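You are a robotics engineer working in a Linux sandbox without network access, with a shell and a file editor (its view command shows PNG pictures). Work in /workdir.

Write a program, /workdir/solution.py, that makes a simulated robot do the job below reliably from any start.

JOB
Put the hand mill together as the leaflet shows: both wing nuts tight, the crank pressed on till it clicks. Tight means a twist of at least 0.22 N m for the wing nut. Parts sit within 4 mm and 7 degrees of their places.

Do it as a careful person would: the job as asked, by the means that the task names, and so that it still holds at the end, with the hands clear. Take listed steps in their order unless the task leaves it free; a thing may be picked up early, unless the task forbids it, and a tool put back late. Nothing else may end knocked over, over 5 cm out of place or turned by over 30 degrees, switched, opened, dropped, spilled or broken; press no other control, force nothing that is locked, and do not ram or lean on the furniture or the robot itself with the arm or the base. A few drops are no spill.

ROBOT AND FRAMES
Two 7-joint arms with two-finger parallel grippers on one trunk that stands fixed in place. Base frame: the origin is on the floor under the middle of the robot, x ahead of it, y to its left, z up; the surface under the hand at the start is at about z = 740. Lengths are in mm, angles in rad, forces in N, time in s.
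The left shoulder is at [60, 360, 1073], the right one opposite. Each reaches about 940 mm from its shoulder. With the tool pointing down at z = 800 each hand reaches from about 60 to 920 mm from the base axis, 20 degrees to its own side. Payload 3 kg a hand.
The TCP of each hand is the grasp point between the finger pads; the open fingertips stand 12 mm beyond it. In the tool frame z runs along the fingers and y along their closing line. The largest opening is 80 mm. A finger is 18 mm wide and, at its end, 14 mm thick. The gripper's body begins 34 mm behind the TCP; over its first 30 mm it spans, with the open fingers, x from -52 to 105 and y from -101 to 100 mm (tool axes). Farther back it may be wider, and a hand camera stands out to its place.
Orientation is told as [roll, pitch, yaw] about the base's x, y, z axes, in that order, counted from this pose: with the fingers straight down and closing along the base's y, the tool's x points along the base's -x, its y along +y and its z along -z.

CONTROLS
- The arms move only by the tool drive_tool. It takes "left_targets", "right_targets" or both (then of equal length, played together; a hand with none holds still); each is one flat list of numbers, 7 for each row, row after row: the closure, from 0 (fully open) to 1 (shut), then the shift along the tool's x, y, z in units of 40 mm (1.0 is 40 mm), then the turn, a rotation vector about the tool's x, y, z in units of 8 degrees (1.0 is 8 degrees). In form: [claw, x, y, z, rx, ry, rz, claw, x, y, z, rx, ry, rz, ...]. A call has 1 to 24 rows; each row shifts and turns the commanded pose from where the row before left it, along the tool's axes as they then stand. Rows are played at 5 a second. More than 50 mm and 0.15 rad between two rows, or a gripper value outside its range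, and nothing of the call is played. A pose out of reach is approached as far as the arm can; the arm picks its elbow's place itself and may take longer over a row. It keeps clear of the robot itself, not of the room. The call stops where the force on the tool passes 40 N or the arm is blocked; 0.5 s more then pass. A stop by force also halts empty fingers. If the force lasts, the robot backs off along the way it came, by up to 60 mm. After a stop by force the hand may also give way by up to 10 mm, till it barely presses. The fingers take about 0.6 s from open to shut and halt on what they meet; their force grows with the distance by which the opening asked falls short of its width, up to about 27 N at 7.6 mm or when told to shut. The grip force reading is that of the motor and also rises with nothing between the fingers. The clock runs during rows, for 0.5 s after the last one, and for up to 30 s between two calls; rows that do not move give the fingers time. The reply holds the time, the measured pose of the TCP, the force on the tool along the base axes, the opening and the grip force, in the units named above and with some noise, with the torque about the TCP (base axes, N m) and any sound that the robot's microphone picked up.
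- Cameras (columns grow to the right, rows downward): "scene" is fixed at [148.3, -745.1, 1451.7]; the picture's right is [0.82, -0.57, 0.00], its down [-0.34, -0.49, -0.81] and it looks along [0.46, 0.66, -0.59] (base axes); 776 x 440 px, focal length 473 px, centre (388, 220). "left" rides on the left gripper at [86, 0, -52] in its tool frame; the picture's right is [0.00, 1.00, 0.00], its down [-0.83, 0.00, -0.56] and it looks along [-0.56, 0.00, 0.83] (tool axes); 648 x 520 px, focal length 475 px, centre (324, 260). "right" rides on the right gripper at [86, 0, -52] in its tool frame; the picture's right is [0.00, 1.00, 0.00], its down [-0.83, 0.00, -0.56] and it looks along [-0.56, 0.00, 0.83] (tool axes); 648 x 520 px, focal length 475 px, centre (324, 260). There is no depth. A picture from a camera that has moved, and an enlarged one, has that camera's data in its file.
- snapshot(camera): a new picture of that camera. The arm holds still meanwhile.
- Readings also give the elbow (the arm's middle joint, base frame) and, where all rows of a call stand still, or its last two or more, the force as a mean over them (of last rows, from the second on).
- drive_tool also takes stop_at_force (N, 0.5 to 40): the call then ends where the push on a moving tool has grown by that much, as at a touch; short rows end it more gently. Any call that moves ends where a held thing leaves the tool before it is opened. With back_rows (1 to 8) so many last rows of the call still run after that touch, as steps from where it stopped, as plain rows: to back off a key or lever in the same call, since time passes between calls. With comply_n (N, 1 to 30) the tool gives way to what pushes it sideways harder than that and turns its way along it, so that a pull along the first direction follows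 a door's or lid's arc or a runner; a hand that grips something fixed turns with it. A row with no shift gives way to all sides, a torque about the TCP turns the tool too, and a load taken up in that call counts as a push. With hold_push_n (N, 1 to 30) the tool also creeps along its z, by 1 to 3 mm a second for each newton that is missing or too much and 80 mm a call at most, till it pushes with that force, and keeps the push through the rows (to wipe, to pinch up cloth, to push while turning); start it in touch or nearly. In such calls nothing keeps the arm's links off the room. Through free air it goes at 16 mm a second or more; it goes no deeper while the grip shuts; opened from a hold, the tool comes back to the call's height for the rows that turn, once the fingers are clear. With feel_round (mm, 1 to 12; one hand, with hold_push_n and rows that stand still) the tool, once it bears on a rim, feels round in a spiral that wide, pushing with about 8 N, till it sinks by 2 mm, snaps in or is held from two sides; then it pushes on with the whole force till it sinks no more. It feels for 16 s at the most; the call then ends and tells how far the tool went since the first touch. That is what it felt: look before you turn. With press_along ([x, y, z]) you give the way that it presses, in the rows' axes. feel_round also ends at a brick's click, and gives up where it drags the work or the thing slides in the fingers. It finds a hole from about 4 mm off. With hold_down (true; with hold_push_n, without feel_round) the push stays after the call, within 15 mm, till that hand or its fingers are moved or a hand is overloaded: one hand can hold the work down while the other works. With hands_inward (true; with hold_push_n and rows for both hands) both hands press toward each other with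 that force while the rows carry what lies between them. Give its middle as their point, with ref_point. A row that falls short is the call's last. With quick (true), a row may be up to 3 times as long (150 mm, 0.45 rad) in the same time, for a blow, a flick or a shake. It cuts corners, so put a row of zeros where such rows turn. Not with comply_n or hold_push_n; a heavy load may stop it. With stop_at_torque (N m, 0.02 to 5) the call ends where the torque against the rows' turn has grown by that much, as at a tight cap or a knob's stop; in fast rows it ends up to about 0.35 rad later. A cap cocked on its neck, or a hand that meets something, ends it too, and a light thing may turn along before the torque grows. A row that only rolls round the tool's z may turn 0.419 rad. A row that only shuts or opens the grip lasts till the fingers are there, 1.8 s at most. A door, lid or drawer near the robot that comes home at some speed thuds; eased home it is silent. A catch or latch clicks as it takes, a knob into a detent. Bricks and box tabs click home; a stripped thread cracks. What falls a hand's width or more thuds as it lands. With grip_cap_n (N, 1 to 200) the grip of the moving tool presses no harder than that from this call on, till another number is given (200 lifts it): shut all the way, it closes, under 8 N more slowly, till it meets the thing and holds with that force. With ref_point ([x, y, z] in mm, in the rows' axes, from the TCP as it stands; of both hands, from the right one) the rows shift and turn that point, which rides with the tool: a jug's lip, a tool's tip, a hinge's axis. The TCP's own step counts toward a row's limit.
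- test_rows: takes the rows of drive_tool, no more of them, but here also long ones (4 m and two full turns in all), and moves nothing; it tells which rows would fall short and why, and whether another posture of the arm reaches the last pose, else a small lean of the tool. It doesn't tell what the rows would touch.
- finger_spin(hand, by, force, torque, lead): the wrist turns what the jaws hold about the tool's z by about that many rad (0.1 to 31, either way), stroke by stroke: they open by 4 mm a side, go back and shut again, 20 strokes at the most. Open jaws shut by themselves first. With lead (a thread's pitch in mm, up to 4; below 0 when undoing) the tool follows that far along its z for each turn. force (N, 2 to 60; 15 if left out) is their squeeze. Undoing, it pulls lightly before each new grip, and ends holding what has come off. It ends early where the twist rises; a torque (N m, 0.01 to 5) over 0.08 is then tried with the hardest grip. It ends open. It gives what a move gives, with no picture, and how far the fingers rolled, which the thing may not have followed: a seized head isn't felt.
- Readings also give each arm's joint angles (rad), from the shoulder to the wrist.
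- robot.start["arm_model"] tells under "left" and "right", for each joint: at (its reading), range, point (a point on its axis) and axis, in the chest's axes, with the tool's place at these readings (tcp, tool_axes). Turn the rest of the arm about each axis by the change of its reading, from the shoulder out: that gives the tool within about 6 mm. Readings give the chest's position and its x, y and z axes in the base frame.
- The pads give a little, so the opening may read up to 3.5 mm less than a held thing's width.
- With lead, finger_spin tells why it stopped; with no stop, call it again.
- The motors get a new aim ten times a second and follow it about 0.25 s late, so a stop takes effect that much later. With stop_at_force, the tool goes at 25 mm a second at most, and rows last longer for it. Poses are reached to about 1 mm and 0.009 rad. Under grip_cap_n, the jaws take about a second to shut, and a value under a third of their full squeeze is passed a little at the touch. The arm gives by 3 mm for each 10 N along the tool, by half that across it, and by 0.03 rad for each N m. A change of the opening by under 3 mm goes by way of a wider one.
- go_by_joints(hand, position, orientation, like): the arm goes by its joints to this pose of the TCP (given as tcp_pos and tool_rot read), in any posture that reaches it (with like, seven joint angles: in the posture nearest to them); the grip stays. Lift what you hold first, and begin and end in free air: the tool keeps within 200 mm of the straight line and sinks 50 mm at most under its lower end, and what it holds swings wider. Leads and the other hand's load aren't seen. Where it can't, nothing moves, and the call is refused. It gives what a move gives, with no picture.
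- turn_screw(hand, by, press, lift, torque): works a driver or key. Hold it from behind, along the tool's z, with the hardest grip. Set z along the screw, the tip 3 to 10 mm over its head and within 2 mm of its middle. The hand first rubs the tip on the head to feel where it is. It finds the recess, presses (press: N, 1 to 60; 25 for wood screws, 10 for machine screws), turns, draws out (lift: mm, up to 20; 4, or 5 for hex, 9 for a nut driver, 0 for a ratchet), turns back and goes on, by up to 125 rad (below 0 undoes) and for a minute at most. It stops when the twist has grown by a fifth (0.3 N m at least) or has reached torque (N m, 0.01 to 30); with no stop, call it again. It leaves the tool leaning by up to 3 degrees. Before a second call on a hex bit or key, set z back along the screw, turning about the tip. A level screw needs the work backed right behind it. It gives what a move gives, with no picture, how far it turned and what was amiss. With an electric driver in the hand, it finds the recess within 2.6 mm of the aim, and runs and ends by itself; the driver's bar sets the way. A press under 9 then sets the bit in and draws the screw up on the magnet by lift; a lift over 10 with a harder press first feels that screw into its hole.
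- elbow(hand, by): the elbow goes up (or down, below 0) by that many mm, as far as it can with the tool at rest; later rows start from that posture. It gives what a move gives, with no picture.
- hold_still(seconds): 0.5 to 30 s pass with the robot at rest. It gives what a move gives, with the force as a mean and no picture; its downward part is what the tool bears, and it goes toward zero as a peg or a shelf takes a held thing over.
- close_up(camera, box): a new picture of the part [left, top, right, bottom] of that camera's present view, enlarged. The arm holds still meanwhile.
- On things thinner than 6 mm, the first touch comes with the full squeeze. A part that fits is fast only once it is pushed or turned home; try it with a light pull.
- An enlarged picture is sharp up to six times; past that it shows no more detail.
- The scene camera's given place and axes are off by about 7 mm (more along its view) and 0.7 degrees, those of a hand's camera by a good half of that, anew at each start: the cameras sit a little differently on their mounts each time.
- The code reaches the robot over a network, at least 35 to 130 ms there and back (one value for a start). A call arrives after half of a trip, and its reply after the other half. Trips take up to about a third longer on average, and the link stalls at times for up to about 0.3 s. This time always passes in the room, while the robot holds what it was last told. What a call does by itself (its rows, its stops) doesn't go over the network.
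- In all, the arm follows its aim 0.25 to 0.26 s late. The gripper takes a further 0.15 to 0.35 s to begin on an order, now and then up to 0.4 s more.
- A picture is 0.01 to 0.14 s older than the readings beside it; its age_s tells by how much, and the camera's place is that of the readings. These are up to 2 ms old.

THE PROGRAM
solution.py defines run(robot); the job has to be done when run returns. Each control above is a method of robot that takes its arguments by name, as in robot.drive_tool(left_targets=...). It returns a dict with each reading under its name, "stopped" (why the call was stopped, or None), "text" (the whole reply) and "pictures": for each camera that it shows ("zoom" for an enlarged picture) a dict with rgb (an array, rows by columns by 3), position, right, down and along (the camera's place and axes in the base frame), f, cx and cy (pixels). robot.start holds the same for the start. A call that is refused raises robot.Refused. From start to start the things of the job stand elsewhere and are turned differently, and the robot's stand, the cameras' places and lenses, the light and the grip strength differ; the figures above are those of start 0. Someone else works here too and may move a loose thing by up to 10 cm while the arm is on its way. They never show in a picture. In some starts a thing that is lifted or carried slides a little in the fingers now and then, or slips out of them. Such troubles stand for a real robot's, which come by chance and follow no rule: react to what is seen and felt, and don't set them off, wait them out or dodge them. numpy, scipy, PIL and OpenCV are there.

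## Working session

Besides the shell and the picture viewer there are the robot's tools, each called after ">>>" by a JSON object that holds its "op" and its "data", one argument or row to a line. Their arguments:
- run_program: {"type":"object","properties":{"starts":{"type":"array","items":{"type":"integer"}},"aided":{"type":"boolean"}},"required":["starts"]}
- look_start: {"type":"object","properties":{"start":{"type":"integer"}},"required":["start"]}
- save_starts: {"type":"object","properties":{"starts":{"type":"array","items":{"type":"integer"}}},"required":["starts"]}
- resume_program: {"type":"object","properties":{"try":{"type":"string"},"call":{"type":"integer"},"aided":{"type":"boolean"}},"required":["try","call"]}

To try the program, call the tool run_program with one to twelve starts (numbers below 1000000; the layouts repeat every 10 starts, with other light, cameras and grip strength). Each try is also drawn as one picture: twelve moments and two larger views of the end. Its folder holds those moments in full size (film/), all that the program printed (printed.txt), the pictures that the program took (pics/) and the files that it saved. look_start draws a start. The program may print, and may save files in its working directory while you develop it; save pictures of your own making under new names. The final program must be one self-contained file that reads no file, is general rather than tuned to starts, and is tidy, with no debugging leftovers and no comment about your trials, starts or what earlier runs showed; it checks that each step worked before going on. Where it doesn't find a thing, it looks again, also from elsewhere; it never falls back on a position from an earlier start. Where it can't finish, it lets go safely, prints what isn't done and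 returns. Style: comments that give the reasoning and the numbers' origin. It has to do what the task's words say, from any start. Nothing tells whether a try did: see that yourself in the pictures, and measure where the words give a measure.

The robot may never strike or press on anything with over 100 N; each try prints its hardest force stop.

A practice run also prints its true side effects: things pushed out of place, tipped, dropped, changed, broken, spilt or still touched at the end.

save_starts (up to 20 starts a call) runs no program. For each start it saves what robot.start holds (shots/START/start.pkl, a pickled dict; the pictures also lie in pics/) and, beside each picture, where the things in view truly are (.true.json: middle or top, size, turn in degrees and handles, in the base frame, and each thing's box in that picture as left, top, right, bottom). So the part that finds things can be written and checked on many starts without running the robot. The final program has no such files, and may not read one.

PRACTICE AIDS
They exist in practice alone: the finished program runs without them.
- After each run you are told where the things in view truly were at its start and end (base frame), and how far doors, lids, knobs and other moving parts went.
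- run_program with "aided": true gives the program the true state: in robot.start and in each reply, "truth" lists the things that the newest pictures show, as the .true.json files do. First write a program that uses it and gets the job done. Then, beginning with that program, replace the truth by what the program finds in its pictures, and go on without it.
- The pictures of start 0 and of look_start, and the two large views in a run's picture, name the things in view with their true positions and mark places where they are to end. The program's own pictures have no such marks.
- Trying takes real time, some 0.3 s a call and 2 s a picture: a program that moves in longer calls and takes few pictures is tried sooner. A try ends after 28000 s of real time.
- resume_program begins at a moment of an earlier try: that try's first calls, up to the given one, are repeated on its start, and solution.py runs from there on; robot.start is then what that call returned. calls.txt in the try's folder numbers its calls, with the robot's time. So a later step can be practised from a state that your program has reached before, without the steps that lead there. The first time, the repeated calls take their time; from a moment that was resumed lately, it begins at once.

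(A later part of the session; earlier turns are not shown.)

```bash
cd /workdir && cat src/30_arm.py src/50_room.py
```

```text
# ----------------------------------------------------------------------------
# The arms.
# ----------------------------------------------------------------------------
EMPTY = 1.5  # jaws shut on nothing read under this; the thinnest grip, on the hopper's rim, reads 3
GENTLE = 5  # N of grip; under 8 the jaws also close slowly
REACH = 719  # from the shoulder to the wrist at most, by the arm's model


class Setback(Exception):
    """A step did not work out; it may be tried again."""


def swing_and_twist(axes, middle):
    """Splits tool axes into a lean away from straight down and a yaw within pi of middle."""
    lean = np.cross(-Z, axes[:, 2])
    lean = unit(lean) * np.arctan2(norm(lean), -axes[2, 2])
    flat = turn(-lean) @ axes @ FINGERS_DOWN
    return lean, middle + wrap(np.arctan2(flat[1, 0], flat[0, 0]) - middle)


def hand_axes(lean, yaw):
    return turn(lean) @ turn(Z * yaw) @ FINGERS_DOWN


class Arm:
    def __init__(self, robot, side, readings):
        self.robot, self.side, self.readings = robot, side, readings
        self.sign = 1 if side == "left" else -1
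        self.easy_yaw = -1.1 * self.sign  # the last joint's range reaches 2.6 rad to both sides of it
        self.shoulder = readings["chest position"] + vec(*readings["arm_model"][side]["point"][0]) @ readings["chest axes"]
        self.camera = Camera(readings["pictures"][side])
        self.closure = 1 - min(self.opening, 80) / 80
        self.held = self.grip = self.hold = None  # a part, the grip on it, its pose in the tool frame
        self.heard = ""

    def reading(self, name):
        return np.array(self.readings[f"{self.side}_{name}"], float)

    @property
    def tool(self):
        axes = Rotation.from_euler("xyz", self.reading("tool_rot")).as_matrix() @ FINGERS_DOWN
        return pose(self.reading("tcp_pos"), axes)

    @property
    def opening(self):
        return float(self.reading("opening"))

    def carrying(self, T):
        """The tool's pose that has the held part at T."""
        return T @ inverse(self.hold)

    def stretch(self, tool):
        """From the shoulder to the wrist, which lies 207 mm behind the TCP and 88 mm to any side."""
        x, y, z = apply(inverse(backed(tool, 207)), self.shoulder)
        return np.hypot(np.hypot(x, y) - 88, z)

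    def strain(self, tool):
        """How awkward a pose is: by its lean, the last joint's range and the stretch."""
        lean, yaw = swing_and_twist(tool[:3, :3], self.easy_yaw)
        return norm(lean) / 2 + 3 * max(abs(yaw - self.easy_yaw) - 2.4, 0) + max(self.stretch(tool) - 690, 0) / 20

    def numbers(self, poses):
        steps = [inverse(a) @ b for a, b in zip(poses, poses[1:])]
        return [float(n) for step in steps
                for n in (self.closure, *step[:3, 3] / 40, *turn_vector(step[:3, :3]) / np.radians(8))]

    def follow(self, poses, **options):
        """Plays one row for each pose; False if it was stopped on the way."""
        numbers = self.numbers([self.tool, *poses])
        for first in range(0, len(numbers), 24 * 7):
            reply = self.robot.drive_tool(**{f"{self.side}_targets": numbers[first:first + 24 * 7]}, **options)
            self.readings.update(reply)
            self.heard += " ".join(re.findall("heard: .*", reply["text"]))
            if self.held:
                self.held.pose = self.tool @ self.hold
                if self.opening < EMPTY or "left the tool" in (reply["stopped"] or ""):
                    part, self.held = self.held, None
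                    part.lost()
                    raise Setback(f"the {part.name} slipped out of the fingers")
            if reply["stopped"]:
                return False
        return True

    def path(self, goals, step):
        """Poses along straight lines through the goals.  Lean and yaw are blended each by itself:
        the shortest turn between two poses can lead through the wrist's stretched position."""
        poses = []
        for start, goal in zip([self.tool, *goals], goals):
            (lean0, yaw0), (lean1, yaw1) = (swing_and_twist(T[:3, :3], self.easy_yaw) for T in (start, goal))
            if abs(wrap(yaw1 - yaw0)) < 0.6:
                yaw1 = yaw0 + wrap(yaw1 - yaw0)
            way = goal[:3, 3] - start[:3, 3]
            if not norm(way) < 2000:
                raise Setback("a goal lies far beyond the arm's reach")
            count = int(np.ceil(max(norm(way) / step, np.hypot(norm(lean1 - lean0), yaw1 - yaw0) / 0.11) - 1e-6))
            poses += [pose(start[:3, 3] + s * way, hand_axes(lean0 + s * (lean1 - lean0), yaw0 + s * (yaw1 - yaw0)))
                      for s in np.arange(1, count + 1) / max(count, 1)]
        return poses

    def reaches(self, poses):
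        some = poses[::-int(np.ceil(len(poses) / 24))][::-1]
        reply = self.robot.test_rows(**{f"{self.side}_targets": self.numbers([self.tool, *some])})
        return "every row is in reach" in reply["text"]

    def move(self, *goals, step=15, **options):
        return self.follow(self.path(goals, step), **options)

    def settle(self, goal, near=0.4):
        """The arm lands about 1 mm and 0.005 rad off its aim, so the rest is made up by the reading."""
        for _ in range(5):
            error = inverse(self.tool) @ goal
            shift, twist = error[:3, 3], turn_vector(error[:3, :3])
            better = self.tool @ nudge(np.r_[0.8 * shift, 0.7 * twist * (norm(twist) > 0.004)])
            if (norm(shift) < near and norm(twist) < 0.006) or not self.move(better, step=5, stop_at_force=6):
                break

    def jaws(self, opening, **options):
        self.closure = 1 - opening / 80
        self.follow([self.tool], **options)

    def shut(self):
        """Gently at first, so that a thing that lies askew is turned and not flicked away."""
        self.jaws(0, grip_cap_n=GENTLE)
        self.jaws(0, grip_cap_n=200)

    def force(self):
        """The force on the tool, as a mean over three rows at rest."""
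        self.follow([self.tool] * 3)
        return self.reading("force")

    def twist(self, axis):
        """The torque on the tool about an axis; one reading is noisy by 0.025 N m."""
        torques = [self.reading("torque") @ axis]
        for _ in range(3):
            self.follow([self.tool])
            torques.append(self.reading("torque") @ axis)
        return float(np.mean(torques))


# ----------------------------------------------------------------------------
# Keeping clear.
# ----------------------------------------------------------------------------
CLEAR = 3  # the least gap round a hand that grips; seeing and moving each err by about 1 mm


class Room:
    """The table and the things that a hand, and what it carries, must keep clear of."""

    def __init__(self, things, table):
        self.points = np.vstack([np.zeros((0, 3)), *(apply(thing.pose, thing.shape.skin) for thing in things)])
        self.tree = cKDTree(self.points)
        self.table = table

    def gap(self, tool, opening):
        boxes = hand_boxes(opening)
        near = apply(inverse(tool), self.points[self.tree.query_ball_point(backed(tool, 110)[:3, 3], 200)])
        beyond = np.maximum(np.maximum(boxes[:, :1] - near, near - boxes[:, 1:]), 0)
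        heights = self.heights(tool, opening)
        heights[[0, 2]] += 4  # the pads have to come close to the table for flat things
        return min(np.sqrt((beyond ** 2).sum(2).min(initial=1e4)), heights.min())

    def heights(self, tool, opening):
        return tool[2, 3] - self.table + (hand_boxes(opening) * tool[2, :3]).min(1).sum(1)

    def off_the_table(self, tool, opening):
        """The tool's pose, raised if the hand would come within 1.2 mm of the table."""
        return shifted(tool, Z * max(1.2 - self.heights(tool, opening).min(), 0))

    def gap_of(self, thing, T):
        """The gap between a thing at pose T and the other things."""
        return min(self.tree.query(apply(T, thing.shape.skin), distance_upper_bound=100)[0].min(), 100)

    def gap_of_arm(self, arm, tool):
        gap = self.gap(tool, arm.opening)
        if arm.held:
            T = tool @ arm.hold
            gap = min(gap, self.gap_of(arm.held, T), arm.held.at(T).bottom - self.table + 10)
        return gap

    def routes(self, arm, goal):
        """Ways to a goal, the best first: out along the fingers, up, across, down and in.
        Coming within 25 mm of something counts as a detour, and within 6 rules a way out,
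        except at its two ends, where the hand may have to pass through a narrow place."""
        start = arm.tool
        narrow = min(CLEAR, self.gap_of_arm(arm, start), self.gap_of_arm(arm, goal)) - 1
        ways = [[goal]]
        for out, into, rise in itertools.product((0, 40, 100), (0, 100), (0, 50, 100, 170, 250)):
            a, b = backed(start, out), backed(goal, into)
            level = max(a[2, 3], b[2, 3]) + rise
            ways.append([a, shifted(a, Z * (level - a[2, 3])), shifted(b, Z * (level - b[2, 3])), b, goal])
        waiting = []
        for length, way in sorted(((sum(map(distance, [start, *way], way)), way) for way in ways), key=first):
            while waiting and waiting[0][0] <= length:
                yield waiting.pop(0)[1]
            poses, cost = [], length
            for tool in arm.path(way, 12):
                gap, at_an_end = self.gap_of_arm(arm, tool), min(distance(tool, start), distance(tool, goal)) < 80
                if gap < (narrow if at_an_end else 6) or arm.stretch(tool) > REACH + 1:
                    break
                cost += 0.3 * max(25 - gap, 0) ** 2
                # Near things each step is a row; in free air three of them are, which is 180 mm a second.
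                if gap < 40 or len(poses) < 2 or not fits_a_row(poses[-2], tool):
                    poses.append(tool)
                else:
                    poses[-1] = tool
            else:
                waiting = sorted([*waiting, (cost, poses)], key=first)
        yield from (poses for _, poses in waiting)


def first(items):
    return items[0]


def fits_a_row(A, B):
    return distance(A, B) < 37 and turn_between(A, B) < 0.13
```

```bash
cd /workdir && cat src/60_bench.py
```

```text
# ----------------------------------------------------------------------------
# The bench: what is known of the things on it, and how they are found, picked up and put down.
# ----------------------------------------------------------------------------
SEEN = 0.55  # share of its edges that must be met; a thing that is there has 0.65 to 0.9
# How far a fit may move a thing on the table: along x, y, z and about them.
IN_PLACE, LEVEL, ASKEW = [2, 2, 0.4, 0.02, 0.02, 0.3], [20, 20, 0.7, 0.02, 0.02, 0.3], [20, 20, 5, 0.2, 0.2, 0.3]
# The scales of a fit.  The coarse ones reach farther, but can be drawn to a neighbouring edge.
COARSE, FINE = (4, 2.5, 1.5, 1, 0.6), (1.5, 1.2, 1, 0.8, 0.6)


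def tilts(thing):
    """Poses of a thing as it would lean with one side or another raised."""
    middle = thing.middle
    poses = [pose(middle, turn(0.3 * way)) @ shifted(thing.pose, -middle) for way in (X, Y, -X, -Y)]
    return [shifted(T, Z * (thing.bottom - thing.at(T).bottom)) for T in poses]


class Bench:
    def __init__(self, robot):
        self.robot = robot
        readings = dict(robot.start)
        self.arms = {side: Arm(robot, side, readings) for side in ("left", "right")}
        self.table = TABLE_GUESS
        # The mill is screwed down with its studs to the left; the leaflet leans back, facing the robot.
        self.mill = Thing("mill", mill_shape(), resting(AXIS_HEIGHT, turn(-Z * 0.4), 0.8))
        self.leaflet = Thing("leaflet", leaflet_shape(), resting(0, turn(-Z * 0.6), 1.2))
        self.block = Thing("block", Shape("wood").box((-35, -35, 0), (35, 35, 20)), resting(0, period=np.pi / 2))
        self.rack = Thing("rack", Shape("wood").box((-53, -18, -47), (56, 84, -25)))  # in the eared plate's frame
        self.parts = [Auger(), EaredPlate(), HubbedPlate(), Bridge(), WingNut(-1), WingNut(1), Crank(), Hopper()]

    def other(self, arm):
        return self.arms["right" if arm.side == "left" else "left"]

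    def known(self, *but):
        things = self.mill, self.leaflet, self.block, self.rack, *self.parts
        return [thing for thing in things if thing.pose is not None and thing not in but]

    def hand(self, arm, fingers_only=False):
        return Thing("hand", hand_shape(arm.opening, fingers_only)).at(arm.tool)

    def room(self, arm, *but):
        return Room([*self.known(arm.held, *but), self.hand(self.other(arm))], self.table)

    def home(self, part, offset=0.0, roll=0.0):
        """A part's place on the mill, or a place that far out along its axis."""
        return rolled(self.mill.pose @ part.home @ pose(Y * offset), roll)

    # -- Moving ---------------------------------------------------------------
    def try_travel(self, arm, goal, then=()):
        """Goes to the goal if a clear way to it, and the poses after it, are in reach."""
        room = self.room(arm)
        if room.gap_of_arm(arm, goal) > 2:
            for poses in itertools.islice(room.routes(arm, goal), 3):
                if arm.reaches([*poses, *then] or [goal]):
                    if not arm.follow(poses):
                        raise Setback(f"the {arm.side} arm was stopped on its way")
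                    return True
        return False

    def travel(self, arm, goal):
        if not self.try_travel(arm, goal):
            self.park(self.other(arm))
            self.park(arm)
            if not self.try_travel(arm, goal):
                raise Setback(f"the {arm.side} arm has no clear way")

    def park(self, arm):
        """High over its own side of the table, in the middle of its reach."""
        return self.try_travel(arm, pose((560, 520 * arm.sign, self.table + 340), FINGERS_DOWN))

    # -- Looking --------------------------------------------------------------
    def view(self, arm, picture):
        return View(picture, arm.camera, [self.hand(arm, fingers_only=True), self.hand(self.other(arm))])

    def look(self, arm, point=None, radius=None):
        """A new view, enlarged round a point if one is given."""
        if point is None:
            return self.view(arm, self.robot.snapshot(camera=arm.side)["pictures"][arm.side])
        reply = self.robot.close_up(camera=arm.side, box=arm.camera.box_round(arm.tool, point, radius))
        return self.view(arm, reply["pictures"]["zoom"])

    def looks(self, arm, viewpoints):
        """The views from those of the viewpoints that the arm can get to."""
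        for tool in viewpoints:
            if self.try_travel(arm, tool):
                yield self.look(arm)

    def overviews(self, arm, near=None):
        """Viewpoints from four sides of a place, and then over the whole table, nearest first."""
        if near is not None:
            for heading, dip in ((0, 1.15), (-1.5, 0.85), (1.2, 0.85), (-2.8, 1.0)):
                yield viewpoint(vec(*near[:2], self.table), heading * arm.sign, dip, 400)
        spots = [vec(x, y * arm.sign, self.table) for x in (640, 860) for y in (-150, 100, 350, 570)]
        near = vec(700, 250 * arm.sign, self.table) if near is None else near
        for spot in sorted(spots, key=lambda spot: norm(spot - near)):
            yield viewpoint(spot, 0, 1.1, 480)

    def rate(self, view, thing, T, slack, scales=COARSE):
        """Fits a thing to one view, beginning at pose T.  Returns a score and the pose: silhouette
        and edges each add about 0.75 on the right thing and under 0.55 on a wrong one."""
        found = thing.at(T)
        share, = fit([view], [Loose(found, pose(found.middle), slack)], scales, self.known(thing))
        return share + self.silhouettes(view, thing).match(found.pose, 0)[0], found.pose

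    def silhouettes(self, view, thing):
        return Silhouettes(view, thing, self.known(thing, self.rack), self.table)

    def sight(self, view, thing, search=True):
        """Looks for a thing in a view, first where it was, and notes its pose if it is there."""
        best = 0, None
        if thing.pose is not None:
            best = max((self.rate(view, thing, thing.pose, IN_PLACE, scales) for scales in (COARSE, FINE)), key=first)
        if search and best[0] < 1.3:
            guesses = self.silhouettes(view, thing).search(thing.rests, self.table)[:4]
            best = max([best, *(self.rate(view, thing, T, LEVEL) for T in guesses)], key=first)
        if best[0] > 1.15:
            thing.pose = best[1]
        return best[0] > 1.15

    def hints(self, view, part):
        """The likeliest poses in a view of a part that may have fallen and lie anyhow."""
        guesses = self.silhouettes(view, part).search((*part.rests, *part.falls), self.table)
        guesses += [tilted for T in guesses[:2] for tilted in tilts(part.at(T))]
        fits = sorted((self.rate(view, part, T, ASKEW) for T in guesses), key=first, reverse=True)
        return [T for score, T in fits[:3] if score > 0.9]

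    def examine(self, arm, view, part):
        """Follows up a hint from two more sides, since one view tells little of how a part leans."""
        views, guesses = [view], self.hints(view, part)
        if not guesses:
            return False
        middle = part.at(guesses[0]).middle
        sides = (viewpoint(middle, heading * arm.sign, 0.85, 300) for heading in (-1.4, 0.2, -2.6, 1.2, -0.6))
        for view in itertools.islice(self.looks(arm, sides), 2):
            views.append(view)
            guesses += self.hints(view, part)
        return self.best_fit(part, guesses, pose(middle), [10] * 3 + [0.2] * 3, views) > SEEN

    def find(self, arm, part):
        strayed = part.last_seen is not None
        for looker in (arm, self.other(arm)):
            if not looker.held:
                looker.jaws(80)
                for view in self.looks(looker, self.overviews(looker, part.last_seen.middle if strayed else None)):
                    if self.examine(looker, view, part) if strayed else self.sight(view, part):
                        return
                self.park(looker)
        raise Setback(f"the {part.name} is not to be seen")

    def feel_mills_height(self, arm):
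        """Touches the rim of the mill's neck with the fingertips; returns how far it is from where it seemed."""
        def tool(height):
            return self.mill.pose @ pose((-20, NECK_Y, NECK_TOP + 12 + height), hand_axes(ORIGIN, arm.easy_yaw))

        arm.jaws(0)
        self.travel(arm, tool(12))
        arm.settle(tool(8), near=1)
        touched = not arm.move(tool(-8), step=2, stop_at_force=3)
        height = arm.tool[2, 3] - tool(0)[2, 3]
        arm.move(tool(30), step=8)
        arm.jaws(80)
        if not touched:
            raise Setback("the mill is not where it seemed")
        return height

    def find_mill(self, views):
        """Finds the mill, and learns from it how the cameras sit: seen from several sides, it can
        only be in one place.  Its height, which views from above tell least well, is felt."""
        more = (self.looks(arm, self.overviews(arm)) for arm in self.arms.values())
        if not any(self.sight(view, self.mill) for view in itertools.chain(views, *more)):
            raise Setback("the mill is not to be seen")
        views, middle = [], apply(self.mill.pose, (0, -25, 0))

        def refit(height_slack):
            loose = Loose(self.mill, self.mill.pose, [15, 15, height_slack, 0.002, 0.002, 0.1])
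            return fit(views, [loose], (6, 4, 2.5, 1.5, 1, 0.6), cameras=[arm.camera for arm in self.arms.values()])[0]

        for arm in (self.arms["right"], self.arms["left"]):
            self.park(self.other(arm))
            sides = (0.4, 0.5, 270), (-0.7, 0.9, 240), (-1.6, 0.55, 300), (-2.0, 0.75, 240), (-2.8, 0.8, 250)
            for view in self.looks(arm, (viewpoint(middle, heading * arm.sign, *rest) for heading, *rest in sides)):
                views.append(view)
                refit(6)
        self.mill.pose = shifted(self.mill.pose, Z * self.feel_mills_height(arm))
        if len(views) < 6 or refit(0.01) < SEEN:
            raise Setback("the mill could not be measured")
        self.table = self.mill.pose[2, 3] - AXIS_HEIGHT

    def survey(self):
        """Finds everything round the mill; the unmistakable things first, as they hide the others."""
        auger, eared, hubbed, bridge, *nuts, crank, hopper = self.parts
        for side, wanted in (("right", [self.leaflet, hopper, crank, self.block]),
                             ("left", [hubbed, eared, auger, bridge, *nuts])):
            arm = self.arms[side]
            self.park(self.other(arm))
            spots = [apply(self.mill.pose, (x, y * arm.sign, -AXIS_HEIGHT))
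                     for x, y in ((130, 260), (40, 150), (60, 400))]
            viewpoints = [viewpoint(spot, 0, 1.0, 490) for spot in spots]
            if side == "right":
                viewpoints.insert(0, viewpoint(apply(self.mill.pose, (330, -100, -60)), 0, 0.8, 560))
            for view in self.looks(arm, viewpoints):
                wanted = [thing for thing in wanted if not self.sight(view, thing)]
                if not wanted:
                    break
            for part in self.parts:
                if part in wanted:
                    self.find(arm, part)
        self.rack.pose = eared.pose

    def best_fit(self, part, guesses, frame, slack, views):
        """Fits a part from each guess and keeps the best; returns the share of its edges that was met.
        The mill is fitted along, held still: that takes out what is left of the cameras' errors."""
        fits = []
        for guess in guesses:
            loose = [Loose(part.at(guess), frame, slack), Loose(self.mill.at(self.mill.pose), self.mill.pose, HELD_STILL)]
            share, _ = fit(views, loose, (3, 2, 1.3, 0.8, 0.5, 0.4), self.known(part, self.mill))
            fits.append((share, loose[0].thing.pose))
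        share, T = max(fits, key=first)
        if share > SEEN:
            part.pose = T
        return share

    def measure(self, arm, views):
        """Measures how the held part sits in the fingers; False if it cannot be made out.
        It can swing between the pads, and slide down or out by more than one fit makes up."""
        part, slack = arm.held, [3, 1, 3, 0.05, 0.15, 0.05]
        before = part.pose
        share = self.best_fit(part, [before], arm.tool, slack, views)
        if share < 0.78 or distance(part.pose, before) > 3:
            slid = [shifted(before, by * way) for by in (6, 12, 18) for way in (-Z, arm.tool[:3, 2])]
            share = self.best_fit(part, [part.pose, *slid], arm.tool, slack, views)
        arm.hold = inverse(arm.tool) @ part.pose
        return share > SEEN

    # -- Picking up and putting down --------------------------------------------
    def holds(self, arm, part, room, to_mount, count=20):
        """The best clear ways to grip a part where it lies, as (cost, grip, the part's pose for it)."""
        ways, clear = [], []
        for grip, T in part.ways_to_grip(to_mount):
            if (T @ grip.pose)[2, 2] < -0.1:
                change = turn_between(T, self.home(part, 0, grip.roll)) if to_mount else 0
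                ways.append((grip.cost + arm.strain(T @ grip.pose) + 0.6 * change, grip, T))
        for cost, grip, T in sorted(ways, key=first):
            tool = room.off_the_table(T @ grip.pose, grip.opening)
            passed = [*(backed(tool, by) for by in np.linspace(0, part.hover, 4)), part.lifted(tool)]
            if distance(tool, T @ grip.pose) > (8 if grip.low else 5) or max(map(arm.stretch, passed)) > REACH:
                continue
            gaps = list(itertools.takewhile(lambda gap: gap > CLEAR, (room.gap(there, grip.opening) for there in passed)))
            if len(gaps) == len(passed):
                clear.append((cost - min(*gaps, 20) / 15, grip, T))
                if len(clear) == count:
                    break
        return sorted(clear, key=first)

    def hover(self, arm, part, to_mount):
        """Brings the open hand over a part and makes sure that it still lies there.  Returns the
        grip, or None if there is no way to grip it."""
        for _ in range(4):
            sure = False
            if part.pose is None:
                self.find(arm, part)
                # Found again where it was missed, it is merely hard to make out from over the grip.
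                sure = part.last_seen is not None and norm(part.middle - part.last_seen.middle) < 4
            for _, grip, T in self.holds(arm, part, self.room(arm, part), to_mount):
                if abs(arm.opening - grip.opening) > 2:
                    arm.jaws(grip.opening)
                if self.try_travel(arm, backed(T @ grip.pose, part.hover), then=[T @ grip.pose]):
                    break
            else:
                return None
            part.pose = T
            if not (sure or self.sight(self.look(arm), part, search=False)):
                part.lost()
            elif distance(part.pose @ grip.pose, T @ grip.pose) < 8 and turn_between(T, part.pose) < 0.25:
                return grip
        raise Setback(f"the {part.name} keeps being elsewhere")

    def pick(self, arm, part, to_mount):
        """Picks a part up; False if there is no way to grip it."""
        self.put_back(arm)
        grip = self.hover(arm, part, to_mount)
        if not grip:
            return False
        tool = self.room(arm).off_the_table(part.pose @ grip.pose, grip.opening)
        arm.move(backed(tool, part.hover - 5), backed(tool, 35), step=12)
        arm.settle(backed(tool, 35), near=0.7)
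        if arm.move(tool, step=5, stop_at_force=5):
            arm.settle(tool)
        if distance(arm.tool, tool) < 3:
            if grip.low:
                arm.move(shifted(tool, -Z * 3), step=1, stop_at_force=3)
            arm.shut()
            if abs(arm.opening - grip.width) < 2.5 or (not to_mount and arm.opening > EMPTY):
                arm.held, arm.grip, arm.hold = part, grip, inverse(arm.tool) @ part.pose
                part.taken_from = part.pose
                if arm.move(part.lifted(tool), step=5, stop_at_force=15):
                    return True
                arm.move(tool, step=5, stop_at_force=10)
        self.let_go(arm, grip.opening)
        raise Setback(f"the fingers did not get hold of the {part.name}")

    def let_go(self, arm, opening):
        arm.held = None
        arm.jaws(min(opening, 80))
        arm.move(backed(arm.tool, 50), step=8)

    def cost_of_pick(self, arm, part, room):
        """A part that can only be moved needs a further pick, which counts 10."""
        for extra, to_mount in ((0, True), (10, False)):
            for cost, _, _ in self.holds(arm, part, room, to_mount, count=3):
                return cost + extra
        return 20

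    def free_places(self, arm, part):
        """Poses for the held part on bare table, best first: with room round them, and turned so
        that the part is easily picked up for mounting."""
        room, own, grip = self.room(arm), self.arms[part.side], arm.grip
        lying = part.at(part.to_set_down(arm.hold))
        centred = shifted(lying.pose, -vec(*lying.middle[:2], lying.bottom))
        spots = [apply(self.mill.pose, (x, y * own.sign - 60, -AXIS_HEIGHT))
                 for x, y in itertools.product(range(-40, 161, 40), range(230, 500, 40))]
        spots.sort(key=lambda spot: norm(spot - part.middle) - 10 * room.gap_of(part, pose(spot) @ centred))
        places = []
        for (rank, spot), yaw in itertools.product(enumerate(spots[:10]), np.arange(-4, 4) * np.pi / 4):
            there = part.at(pose(spot, turn(Z * yaw)) @ centred)
            tool = room.off_the_table(arm.carrying(there.pose), grip.opening)
            if min(room.gap_of(part, there.pose) - 10, room.gap(tool, grip.opening)) > CLEAR and not self.in_cranks_way(there):
                next_pick = self.cost_of_pick(own, part.at(part.settled(there.pose)), room)
                places.append((rank / 5 + abs(yaw) / 2 + arm.strain(tool) + next_pick, there.pose))
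        return [T for _, T in sorted(places, key=first)]

    def put_down(self, arm, places):
        """Sets the held part down at the first of these poses that it can be brought to."""
        part, leeway, room = arm.held, 6, self.room(arm)
        for T in places[:20]:
            tool = arm.carrying(T)
            if self.try_travel(arm, shifted(tool, Z * 35), then=[tool]):
                self.measure(arm, [self.look(arm)])
                if distance(room.off_the_table(arm.carrying(T), arm.opening), arm.carrying(T)) < 4:
                    tool = arm.carrying(T)
                if arm.move(shifted(tool, Z * 26), step=5, stop_at_force=4):
                    arm.settle(shifted(tool, Z * 26), near=0.6)
                    arm.move(shifted(tool, -Z * 4), step=3, stop_at_force=3)
                if part.bottom < part.at(T).bottom + leeway:
                    self.let_go(arm, arm.grip.opening)
                    part.pose = part.settled(shifted(T, (part.middle - part.at(T).middle) * (1, 1, 0)))
                    return
                # Something may lie there.  An early touch at a second place too means that the part hangs low.
                arm.move(shifted(arm.tool, Z * 25), step=8)
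                leeway = 40
        raise Setback(f"there is no place to put the {part.name} down")

    def put_back(self, arm):
        if arm.held:
            part = arm.held
            self.put_down(arm, [part.taken_from] * (part.last_seen is None) + self.free_places(arm, part))

    def set_aside(self, part):
        """Moves a part to a free place; if a neighbour keeps the hand from it, that one is moved."""
        own = self.arms[part.side]
        for arm in (own, self.other(own)):
            self.park(self.other(arm))
            if self.pick(arm, part, to_mount=False):
                return self.put_down(arm, self.free_places(arm, part))
            for neighbour in self.known(part):
                if (neighbour in self.parts[3:] and not neighbour.on_mill and distance(neighbour.pose, part.pose) < 250
                        and self.holds(arm, part, self.room(arm, part, neighbour), False)
                        and self.pick(arm, neighbour, to_mount=False)):
                    self.put_down(arm, self.free_places(arm, neighbour))
                    raise Setback(f"the {neighbour.name} lay too close to the {part.name}")
        raise Setback(f"the {part.name} lies where it cannot be gripped")
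```

```bash
cd /workdir && cat src/70_job.py; cat dbg.py; cat ed.py; cat nutdrops.py; cat slips.py
```

```text
# ----------------------------------------------------------------------------
# The job.
# ----------------------------------------------------------------------------
TRIES = 11
TIGHT = 0.32  # N m; 0.22 is asked for, and the rest is margin for the reading's noise
# Where to try next, across the axis, if a part is stopped at its entry; its holes have 0.5 mm of play.
FEELS = [(0, 0), (0, 0), (0.8, 0), (-0.8, 0), (0, 0.8), (0, -0.8), (1.2, 1.2), (-1.2, -1.2), (1.2, -1.2), (-1.2, 1.2)]


class Job(Bench):
    def watch(self, part):
        """Brings the other hand's camera to where it sees the part go on."""
        observer = self.other(self.arms[part.side])
        target, heading, dip, reach = part.watch
        goal = viewpoint(apply(self.mill.pose, target), heading, dip, reach)
        if distance(observer.tool, goal) > 5:
            self.put_back(observer)
            observer.jaws(80)
            self.travel(observer, goal)

    def both_views(self, arm, part):
        """From the side of each hand; one view alone tells little about the depth along it."""
        return [self.look(arm), self.look(self.other(arm), part.middle, part.shape.size / 2 + 35)]

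    def offset(self, part):
        """How far out along its axis a part is from its home, and how far off that axis (mm, rad)."""
        T = inverse(self.home(part)) @ part.pose
        return T[1, 3], norm(T[[0, 2], 3]), angle_between(T[:3, 1], Y)

    def inspect(self, arm, part):
        """Measures a part that has been let go on the mill."""
        self.watch(part)
        guesses = [self.home(part, self.offset(part)[0]) @ seat for seat in part.seats]
        share = self.best_fit(part, guesses, guesses[0], [1, 4, 1, 0.03, 0.2, 0.03], self.both_views(arm, part))
        if share < part.seen or self.offset(part)[0] < -4.5:  # it cannot be that much deeper than its home
            part.lost()
            raise Setback(f"the {part.name} is not on the mill")

    def slide_on(self, arm, part):
        """Brings the held part along its axis onto the mill, to where it can be let go."""
        def tool(offset, aside=(0, 0)):
            return arm.carrying(self.home(part, offset, arm.grip.roll) @ pose((aside[0], 0, aside[1])))

        self.travel(arm, tool(part.entry + 16))
        self.watch(part)
        for aside in FEELS:
            for standoff in (10, 5, 5):
                if not self.measure(arm, self.both_views(arm, part)):
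                    raise Setback(f"the {part.name} cannot be made out in the fingers")
                offset, off_axis, tilt = self.offset(part)
                if part.entry + 1 < offset < part.entry + 11 and off_axis < 1 and tilt < 0.02:
                    break
                arm.move(tool(part.entry + standoff), step=5, stop_at_force=part.force)
                arm.settle(tool(part.entry + standoff))
            if self.offset(part)[2] > 0.08:
                self.put_back(arm)
                raise Setback(f"the {part.name} sat too askew in the fingers to be lined up")
            arm.settle(tool(part.entry + 2.5, aside), near=0.25)
            arm.heard = ""
            arm.move(tool(part.release, aside), step=4, stop_at_force=part.force)
            if self.offset(part)[0] < part.release + part.leeway:
                return
            arm.move(tool(part.entry + 6), step=4)
        raise Setback(f"the {part.name} does not go on")

    def push_home(self, arm, part):
        """Pushes a part on with the fingertips.  The hand leans by 30 degrees, so that their
        edge leads, 14 mm ahead of the TCP and 6 mm under it."""
        back, height, opening = part.push
        upright = self.home(part)

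        def tool(offset):
            return upright @ pose((0, offset + back + 13.8, height + 6), axes_from(leaning(np.pi / 6), Y))

        arm.jaws(opening)
        for force in (10, 15, 20):
            start = tool(self.offset(part)[0] + 10)
            self.travel(arm, start)
            arm.settle(start, near=0.7)
            arm.move(tool(-5), step=4, stop_at_force=force)
            offset = (arm.tool - tool(0))[:3, 3] @ upright[:3, 1]
            part.pose = self.home(part, max(offset, 0))
            arm.move(tool(offset + 15), step=8)
            if offset < 2:
                break
        arm.move(backed(arm.tool, 40), step=12)

    def turn_nut(self, arm, nut, angle, **options):
        """Turns the hand about the stud; an angle above 0 is clockwise."""
        seat = self.home(nut)
        riding = inverse(seat) @ arm.tool
        angles = np.linspace(0, angle, int(np.ceil(abs(angle) / 0.135)) + 1)[1:]
        return arm.follow([rolled(seat, -a) @ riding for a in angles], **options)

    def nut_roll(self, nut, way):
        """How far a direction is turned clockwise about the stud from straight up."""
        x, _, z = self.home(nut)[:3, :3].T @ way
        return 1.2 + wrap(np.arctan2(-x, z) - 1.2)

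    def grip_nut(self, arm, nut, offset, roll):
        """Turns the open hand, well off the bridge, till the wings are between the fingers, and grips the hub."""
        def tool(roll, back):
            return backed(self.home(nut, offset, -roll) @ nut.grips[0].pose, back)

        now = self.nut_roll(nut, arm.tool[:3, 0])
        arm.move(tool(now, 14), step=8)
        arm.follow([tool(angle, 14) for angle in np.linspace(now, roll, int(abs(roll - now) / 0.13) + 2)[1:]])
        nut.pose = self.home(nut, offset, -roll)
        arm.move(tool(roll, 2), step=5, stop_at_force=6)
        arm.settle(tool(roll, 2), near=0.5)
        arm.jaws(0)
        if abs(arm.opening - nut.grips[0].width) > 3:
            self.let_go(arm, nut.span)
            raise Setback("the wing nut is not between the fingers")

    def tighten(self, arm, nut):
        """Half a turn at a time: then the wings are between the fingers again for the next grip."""
        axis, grip = self.home(nut)[:3, 1], nut.grips[0]

        def roll():
            return self.nut_roll(nut, arm.tool[:3, 0])

        if not arm.held:
            self.let_go(arm, nut.span)
            self.travel(arm, backed(self.home(nut) @ grip.pose, 55))
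            self.inspect(arm, nut)
            self.grip_nut(arm, nut, self.offset(nut)[0], self.nut_roll(nut, nut.pose[:3, 2]) % np.pi)
        offset = min(self.offset(nut)[0], nut.thread)
        arm.held = None  # the stud holds it from here on
        for _ in range(22):
            seated = not self.turn_nut(arm, nut, max(np.pi - max(roll() - 0.3, 0), 0.1),
                                       hold_push_n=4, stop_at_torque=0.12)
            offset = 0 if seated and offset < 2 else max(offset - 0.5, 0)
            while seated and roll() < 3.7:
                self.turn_nut(arm, nut, 0.08)
                if arm.reading("torque") @ axis > TIGHT - 0.05 and arm.twist(axis) > TIGHT:
                    return self.let_go(arm, nut.span)
            arm.jaws(nut.span)
            # On a seated nut the hub slips till the wings lie against the fingers' edges, 0.5 rad behind.
            self.grip_nut(arm, nut, offset, roll() - np.pi - 0.3 * seated)
        self.let_go(arm, nut.span)
        raise Setback("the wing nut does not get tight")

    def crank_arcs(self, crank, grip, room):
        """The tool's clear ways round from the crank's level position till it hangs.  The handle
        turns between the pads; only at the end the hand leans along, away from where the handle is headed."""
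        level = self.home(crank, 0, grip.roll)
        down = np.pi / 2 * np.sign(level[2, 2])
        for whole, short in itertools.product((down, -3 * down), (0, 0.4)):
            angles = np.linspace(0, whole - short * np.sign(whole), int(abs(whole) / 0.08))
            poses = []
            for angle in angles[1:]:
                lean = np.sign(whole) * max(0.45 - abs(angles[-1] - angle) / 2, 0)
                handle = apply(rolled(level, angle), (95, 0, 0)) - apply(rolled(level, lean), (95, 0, 0))
                poses.append((shifted(rolled(level, lean) @ grip.pose, handle), rolled(level, angle)))
            if all(min(room.gap(tool, grip.opening), room.gap_of(crank, T)) > 8 for tool, T in poses):
                yield [tool for tool, _ in poses]

    def in_cranks_way(self, thing):
        crank = self.parts[6]
        if crank.done or thing.name == "crank":
            return False
        return not any(self.crank_arcs(crank, crank.grips[1], Room([thing], self.table)))

    def caught(self, arm, crank):
        """Tries the crank's catch with a light pull.  That also draws back the auger, which has
        given way by its end play."""
        way = self.home(crank)[:3, 1]
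        for _ in range(12):
            arm.move(shifted(arm.tool, way * 1.5))
            if arm.force() @ way < -3:
                arm.move(shifted(arm.tool, -way * 1))
                return True
        return False

    def finish_crank(self, arm, crank):
        if not (re.search("snap|click", arm.heard) and self.caught(arm, crank)):
            arm.move(arm.carrying(self.home(crank, crank.entry + 10, arm.grip.roll)), step=4, stop_at_force=crank.force)
            crank.on_mill = False
            raise Setback("the crank did not click")
        # Let go as it is, it would swing; so it is led down in a light grip.
        room = Room(self.known(self.mill, *(part for part in self.parts if part.on_mill)), self.table)
        start = inverse(self.home(crank, 0, arm.grip.roll) @ arm.grip.pose) @ arm.tool
        arm.held = None
        for poses in self.crank_arcs(crank, arm.grip, room):
            poses = [tool @ start for tool in poses]
            if arm.reaches(poses):
                arm.jaws(0, grip_cap_n=GENTLE)
                arm.follow(poses)
                break
        arm.jaws(arm.grip.width + crank.slack, grip_cap_n=200)
        self.let_go(arm, arm.grip.width + crank.slack)
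        crank.pose = self.home(crank, 0, np.pi / 2)

    def look_on_mill(self, arm, part):
        """A part that slipped when it was lined up with its place may have stayed on the mill."""
        offset, off_axis, _ = self.offset(part.last_seen)
        if off_axis < 25 and offset < part.entry + 80 * isinstance(part, Hopper):
            part.pose = self.home(part, min(offset, part.entry - 4))
            self.let_go(arm, arm.grip.opening)
            with contextlib.suppress(Setback):
                self.inspect(arm, part)
                part.on_mill = not isinstance(part, Hopper) or self.is_home(part)

    def is_home(self, part):
        offset, off_axis, tilt = self.offset(part)
        return np.hypot(offset, off_axis) < 3.5 and tilt < 0.1

    def mount(self, part):
        arm = self.arms[part.side]
        if part.pose is None:
            self.look_on_mill(arm, part)
        if not part.on_mill:
            if not (arm.held is part and arm.grip.roll is not None) and not self.pick(arm, part, to_mount=True):
                self.set_aside(part)
                raise Setback(f"the {part.name} had to be moved first")
            self.slide_on(arm, part)
            part.on_mill = True
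        if isinstance(part, WingNut):
            self.tighten(arm, part)
        elif isinstance(part, Crank) and arm.held:
            self.finish_crank(arm, part)
        elif arm.held:
            self.let_go(arm, arm.grip.width + part.slack)
        if part.push:
            self.push_home(arm, part)
        self.inspect(arm, part)
        if not self.is_home(part):
            part.on_mill = not isinstance(part, Hopper)  # the others can be pushed on; this one is lifted off again
            raise Setback(f"the {part.name} is not home")
        part.done = True

    def in_the_way(self, part):
        """Whether a part could not be gripped any more once the parts before it are on the mill."""
        before = self.parts[:self.parts.index(part)]
        things = [*self.known(part, *before), *(other.at(self.home(other, 0, np.pi / 2 * isinstance(other, Crank)))
                                                for other in before)]
        return not self.holds(self.arms[part.side], part, Room(things, self.table), True) or self.in_cranks_way(part)

    def make_room(self, part):
        if part.pose is None:
            self.find(self.arms[part.side], part)
        if self.arms[part.side].held is part or self.in_the_way(part):
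            self.set_aside(part)

    def persist(self, step, *what):
        """Tries a step again and again; after two tries with the same grip, from a new one."""
        for tries in range(TRIES):
            try:
                if tries and tries % 2 == 0:
                    for arm in self.arms.values():
                        if not (arm.held and arm.held.on_mill):
                            self.put_back(arm)
                            self.park(arm)
                return step(*what)
            except Setback as setback:
                if tries == TRIES - 1:
                    raise
                print(f"Trying again: {setback}.")

    def assemble(self):
        first_views = [self.view(self.arms[side], self.robot.start["pictures"][side]) for side in ("right", "left")]
        self.persist(self.find_mill, first_views)
        self.persist(self.survey)
        for part in self.parts[3:]:
            self.persist(self.make_room, part)
        *inner, near_nut, far_nut, crank, hopper = self.parts
        # The second nut draws the bridge on, so the first is tried again after it.
        for part in (*inner, near_nut, far_nut, near_nut, crank, hopper):
            self.persist(self.mount, part)

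    def clear_hands(self):
        """Takes the hands away.  What is still held is left on the mill, put on a free place or,
        failing that, lowered onto what lies under it."""
        for arm in self.arms.values():
            with contextlib.suppress(Setback, self.robot.Refused):
                if arm.held and not arm.held.on_mill:
                    self.put_back(arm)
            with contextlib.suppress(Setback, self.robot.Refused):
                if arm.held and not arm.held.on_mill:
                    arm.move(shifted(arm.tool, Z * (self.table - arm.held.bottom - 3)), step=4, stop_at_force=3)
                if arm.held:
                    self.let_go(arm, arm.grip.width + arm.held.slack)
            with contextlib.suppress(Setback, self.robot.Refused):
                self.park(arm)


def run(robot):
    job = Job(robot)
    try:
        job.assemble()
    except (Setback, robot.Refused) as setback:
        print(f"Stopped: {setback}.")
    job.clear_hands()
    missing = [part.name for part in job.parts if not part.done]
    print("Not done: " + ", ".join(missing) if missing else "Done: the mill is put together.")


# ======================= development harness (not part of the final program) =======================
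import time as _time, traceback as _tb, pickle as _pickle
np.set_printoptions(precision=1, suppress=True, linewidth=200)
_log = open('log.txt', 'w'); _print = print
def print(*a): _print(*a, file=_log, flush=True)
_S = dict(n=0, truth=[], job=None, t0=_time.time(), calls=0)
def _t(): return '[%4.0f #%d]' % (_S['job'].arms['left'].readings['time_s'], _S['calls'])
def _draw(view, things, tag):
    im = np.clip(np.exp(view.log) - 10, 0, 255).astype(np.uint8)[:, :, ::-1].copy()
    for t in things:
        for u, v in view.edge_points(t, [o for o in _S['job'].known() if o is not t and o.name != t.name or (o.name == 'wing nut' and o is not t)])[1]:
            cv2.circle(im, (int(u * 16), int(v * 16)), 10, (0, 255, 0), -1, cv2.LINE_AA, 4)
    _S['n'] += 1
    cv2.imwrite('d%03d_%s.jpg' % (_S['n'], tag.replace(' ', '')), im)
    return _S['n']
def _truth(thing):
    c = [t for t in _S['truth'] if thing.name.split()[0] in t['name']] if thing.name != 'mill' and thing.pose is not None else []
    if not c: return ''
    t = min(c, key=lambda t: norm(vec(*t['centre']) - thing.middle))
    return ' err%s tilt%s' % (thing.middle - t['centre'], t['tilt'])
class _Robot:
    def __init__(self, robot): self.r = robot; self.start = robot.start; self.Refused = robot.Refused
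    def __getattr__(self, name):
        def call(**k):
            _S['calls'] += 1
            if _S["calls"] > 3000 or _time.time() - _S['t0'] > 4200: raise RuntimeError('dev cap')
            r = getattr(self.r, name)(**k)
            if r.get('truth'): _S['truth'] = r['truth']
            if name == 'test_rows' and 'every row' not in r['text'] and _S.get('lastreach') != _t()[:5]: _S['lastreach'] = _t()[:5]; print('      reach:', re.sub(r'row [\d, ]+\(', '(', r['text'])[:110].replace('\n', ' '))
            if name == 'drive_tool':
                side = 'left' if 'left_targets' in k else 'right'
                h = re.findall('heard: .*', r['text'])
                h += re.findall('.*leant.*', r['text'])
                if h or (r['stopped'] and not re.search('as much as was asked|by the amount asked', r['stopped'])):
                    print('    ', _t(), 'STOP', str(r['stopped'])[:250], h, np.array(r[side + '_force']), np.array(r[side + '_tcp_pos']), r[side + '_opening'])
            return r
        return call
def _wrap(cls, name, after=None, before=None):
    f = getattr(cls, name)
    def g(self, *a, **k):
        if before: before(self, *a, **k)
        r = f(self, *a, **k)
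        if after: after(self, r, *a, **k)
        return r
    setattr(cls, name, g)
_fit = fit
def fit(views, loose, *a, **k):
    _S['share'] = _fit(views, loose, *a, **k); return _S['share']
_init = Job.__init__
def _i(self, robot): _S['job'] = self; _init(self, robot)
Job.__init__ = _i
def _sight(self, r, view, thing, **k):
    if r and not _S.get('quiet'): print(_t(), 'saw', thing.name, thing.middle, 's%.2f' % _S.pop('sc', 0), _truth(thing), _draw(view, [thing], thing.name))
    elif not r and not _S.get('quiet'): print(_t(), 'no', thing.name, 's%.2f' % _S.pop('sc', 0), _draw(view, [], 'no' + thing.name))
_wrap(Bench, 'sight', _sight)
_wrap(Bench, 'rate', lambda self, r, *a: _S.update(sc=max(_S.get('sc', 0), r[0])))
def _ex(self, r, arm, view, p):
    print(_t(), 'examine', p.name, r, 's%.2f' % _S.pop('sc', 0), _S['bf'], *([p.middle, 'tilt %.0f' % np.degrees(angle_between(p.pose[:3, 1], Z)), _truth(p)] if r else []), [_draw(v, [p] if r else [], 'ex' + p.name) for v in (_S['views'] if _S['bf'] else [view])]); _S['bf'] = ''
_wrap(Bench, 'examine', _ex)
def _sv(self, r):
    _S['quiet'] = 0
    print(_t(), 'survey', '; '.join('%s %s' % (t.name, t.middle.round().astype(int)) for t in self.known(self.mill)))
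_wrap(Bench, 'survey', _sv, lambda self: _S.update(quiet=1))
_wrap(Bench, 'find_mill', lambda self, r, v: print(_t(), 'mill', self.mill.pose[:3, 3], turn_vector(self.mill.pose[:3, :3]) * 1e3, 'e%.2f' % _S['share'][0], [np.r_[a.camera.mount[:3, 3], turn_vector(a.camera.mount[:3, :3]) * 1e3] for a in self.arms.values()]))
def _ms(self, r, arm, views):
    p = arm.held; e = arm.grip.pose @ arm.hold; T = inverse(self.home(p, 0, arm.grip.roll or 0)) @ p.pose
    print(_t(), ' held', p.name, _S['bf'], 'slide', e[:3, 3], turn_vector(e[:3, :3]) * 1e3, 'rel', T[:3, 3], turn_vector(T[:3, :3]) * 1e3, _truth(p), [_draw(v, [p, self.mill], 'held' + p.name) for v in views]); _S['bf'] = ''
_wrap(Bench, 'measure', _ms)
_S['bf'] = ''
_wrap(Bench, 'best_fit', lambda self, r, part, g, fr, sl, views: _S.update(bf=_S['bf'] + 'e%.2f ' % r, views=views))
_wrap(Bench, 'feel_mills_height', lambda self, r, arm: print(_t(), 'felt %.1f -> %.1f' % (r, self.mill.pose[2, 3] + r)))
_insp = Job.inspect
def _inspect(self, arm, p):
    try: _insp(self, arm, p)
    finally:
        print(_t(), ' inspect', p.name, _S['bf'], *([np.array(self.offset(p)) * (1, 1, 1e3), _truth(p)] if p.pose is not None else []), [_draw(v, [p] if p.pose is not None else [], 'insp' + p.name) for v in _S['views']]); _S['bf'] = ''
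Job.inspect = _inspect
_wrap(Arm, 'force', lambda self, r: print(_t(), '   force', r, self.tool[:3, 3], self.opening))
_wrap(Part, 'lost', before=lambda self: print(_t(), 'LOST', self.name, self.middle, [(t['centre'], t['tilt'], t['yaw']) for t in _S['truth'] if self.name.split()[0] in t['name']]))
_wrap(Bench, 'pick', lambda self, r, arm, part, to_mount: print(_t(), 'pick', part.name, r, arm.opening, (part.grips + [arm.grip]).index(arm.grip) if r else ''))
_wrap(Bench, 'put_down', lambda self, r, *a: print(_t(), 'put down'))
_mv = Arm.move
def _move(self, *g, **k):
    r = _mv(self, *g, **k)
    if 'stop_at_force' in k and (not r or _S.get('v')):
        print(_t(), '   touch', self.side, 'left', (g[-1][:3, 3] - self.tool[:3, 3]), 'F', self.reading('force'), 'w', self.opening)
    return r
Arm.move = _move
_wrap(Job, 'slide_on', lambda self, r, arm, p: print(_t(), 'on', p.name, np.array(self.offset(p)) * (1, 1, 1e3)))
_wrap(Job, 'push_home', lambda self, r, arm, p: print(_t(), 'pushed', p.name, np.array(self.offset(p))))
_wrap(Arm, 'twist', lambda self, r, axis: print(_t(), '   twist %.2f' % r, self.opening))
def _tn(self, r, arm, nut, angle, **k):
    if k and (not r or _S.get('v')): print(_t(), '   stroke', r, 'roll %.2f' % self.nut_roll(nut, arm.tool[:3, 0]), apply(inverse(self.home(nut)), arm.tool[:3, 3]), arm.reading('force'), 'T%.2f' % arm.reading('torque')[1], arm.opening)
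_wrap(Job, 'turn_nut', _tn)
_wrap(Job, 'mount', lambda self, r, p: print(_t(), '== DONE', p.name, 'real %.0f' % (_time.time() - _S['t0'])))
_run = run
def run(robot):
    try: _run(_Robot(robot))
    except Exception: print(_tb.format_exc())
    _print(''.join(l for l in open('log.txt') if l.startswith(('Trying', 'Stopped', 'Not done', 'Done', 'Traceback', 'RuntimeError')))[-600:])

def sub(f,a,b):
    s=open(f).read(); assert s.count(a)==1,(f,a,s.count(a)); open(f,'w').write(s.replace(a,b))
def between(f,a,b,new):
    s=open(f).read(); i=s.index(a); j=s.index(b,i) if b else len(s); open(f,'w').write(s[:i]+new+s[j:])
G,A,V,R,B,J,P='src/27_grips.py','src/30_arm.py','src/40_vision.py','src/50_room.py','src/60_bench.py','src/70_job.py','src/25_parts.py'


# dev: the test itself opens the fingers on the nuts again and again, to practise the recovery
_getattr = _Robot.__getattr__
def _ga(self, name):
    call = _getattr(self, name)
    if name != 'drive_tool': return call
    def drive(**k):
        j = _S['job']; rng = _S.setdefault('rng', np.random.default_rng(int(self.start['pictures']['left']['rgb'].sum())))
        key = 'left_targets' if 'left_targets' in k else 'right_targets'; arm = j.arms[key[:-8]]
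        if isinstance(arm.held, WingNut) and _S.get('drop') is not None:
            n = len(k[key]) // 7
            if n > 3 and _S['drop'] < n:
                r = call(**{**k, key: k[key][:7 * max(int(_S['drop']), 1)]}); _S['drop'] = None
                c = 1 - min(r[arm.side + '_opening'] + 10, 80) / 80
                rows = k[key][-7:]; call(**{key: [c, *rows[1:]] * 4 + [c, 0, 0, 0, 0, 0, 0] * 2})
                r = call(**{key: [1, 0, 0, 0, 0, 0, 0]})
                print(_t(), 'LET SLIP', arm.held.name, r[arm.side + '_tcp_pos'], r[arm.side + '_opening'])
                return r
            _S['drop'] -= n * (n > 3)
        return call(**k)
    return drive
_Robot.__getattr__ = _ga
def _take(self, nut):
    arm = self.arms['left']
    if not self.pick(arm, nut, True):
        self.set_aside(nut); raise Setback('had to be moved first')
def _assemble(self):
    self.persist(self.find_mill, [self.view(self.arms[side], self.robot.start["pictures"][side]) for side in ("right", "left")])
    self.persist(self.survey)
    for part in self.parts[3:]: self.persist(self.make_room, part)
    for part in self.parts[:4]: self.persist(self.mount, part)
    nuts = self.parts[4:6]; arm = self.arms['left']; rng = _S['rng']
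    for k in range(DROPS + 2):
        if not nuts: break
        nut = nuts[k % len(nuts)]; t0 = arm.readings['time_s']
        try: self.persist(self._take, nut)
        except Setback as e:
            print(_t(), '#### UNRECOVERED', e); nuts.remove(nut); continue
        print(_t(), '#### in hub grip after %.0f s' % (arm.readings['time_s'] - t0))
        try:
            if k >= DROPS: self.put_back(arm); continue
            if rng.random() < AT_MILL:
                self.travel(arm, arm.carrying(self.home(nut, nut.entry + 16)))
            else:
                self.travel(arm, pose(apply(self.mill.pose, (rng.uniform(-20, 120), rng.uniform(150, 300), rng.uniform(-40, 20))), turn(Z * rng.uniform(-2, 0)) @ turn(Y * rng.uniform(0.8, 1.3)) @ turn(X * rng.uniform(-.3, .3)) @ FINGERS_DOWN @ turn(Z * rng.choice([0, .7, 1.2]))))
            arm.held = None; arm.jaws(26); arm.follow([arm.tool] * 3); print(_t(), 'LET SLIP', nut.middle); nut.lost()
            self.let_go(arm, 30)
        except Setback as e: print('dev:', e)
Job._take = _take; Job.assemble = _assemble

# dev: the test itself opens the fingers once for some parts, to practise the recoveries
_getattr = _Robot.__getattr__
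def _ga(self, name):
    call = _getattr(self, name)
    if name != 'drive_tool': return call
    def drive(**k):
        j = _S['job']
        if 'rng' not in _S:
            _S['rng'] = rng = np.random.default_rng(int(self.start['pictures']['left']['rgb'].sum()))
            _S['when'] = {i: rng.uniform(1, 22) for i in range(8) if rng.random() < ODDS[i]}; _S['since'] = {}
            print('slips', _S['when'])
        key = 'left_targets' if 'left_targets' in k else 'right_targets'; arm = j.arms[key[:-8]]
        if arm.held and not arm.held.on_mill and j.parts.index(arm.held) in _S['when']:
            i = j.parts.index(arm.held); now = arm.readings['time_s']; t = now - _S['since'].setdefault(i, now)
            n = len(k[key]) // 7
            if t + 0.2 * n + 0.5 > _S['when'][i]:
                m = int(np.clip((_S['when'].pop(i) - t) / 0.2, 1, n))
                r = call(**{**k, key: k[key][:7 * m]})
                c = 1 - min(r[arm.side + '_opening'] + 10, 80) / 80
                call(**{key: [c, 0, 0, 0, 0, 0, 0] * 6})
                r = call(**{key: [1, 0, 0, 0, 0, 0, 0]})
                print(_t(), 'LET SLIP', arm.held.name, r[arm.side + '_tcp_pos'], r[arm.side + '_opening'])
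                return r
        return call(**k)
    return drive
_Robot.__getattr__ = _ga
```

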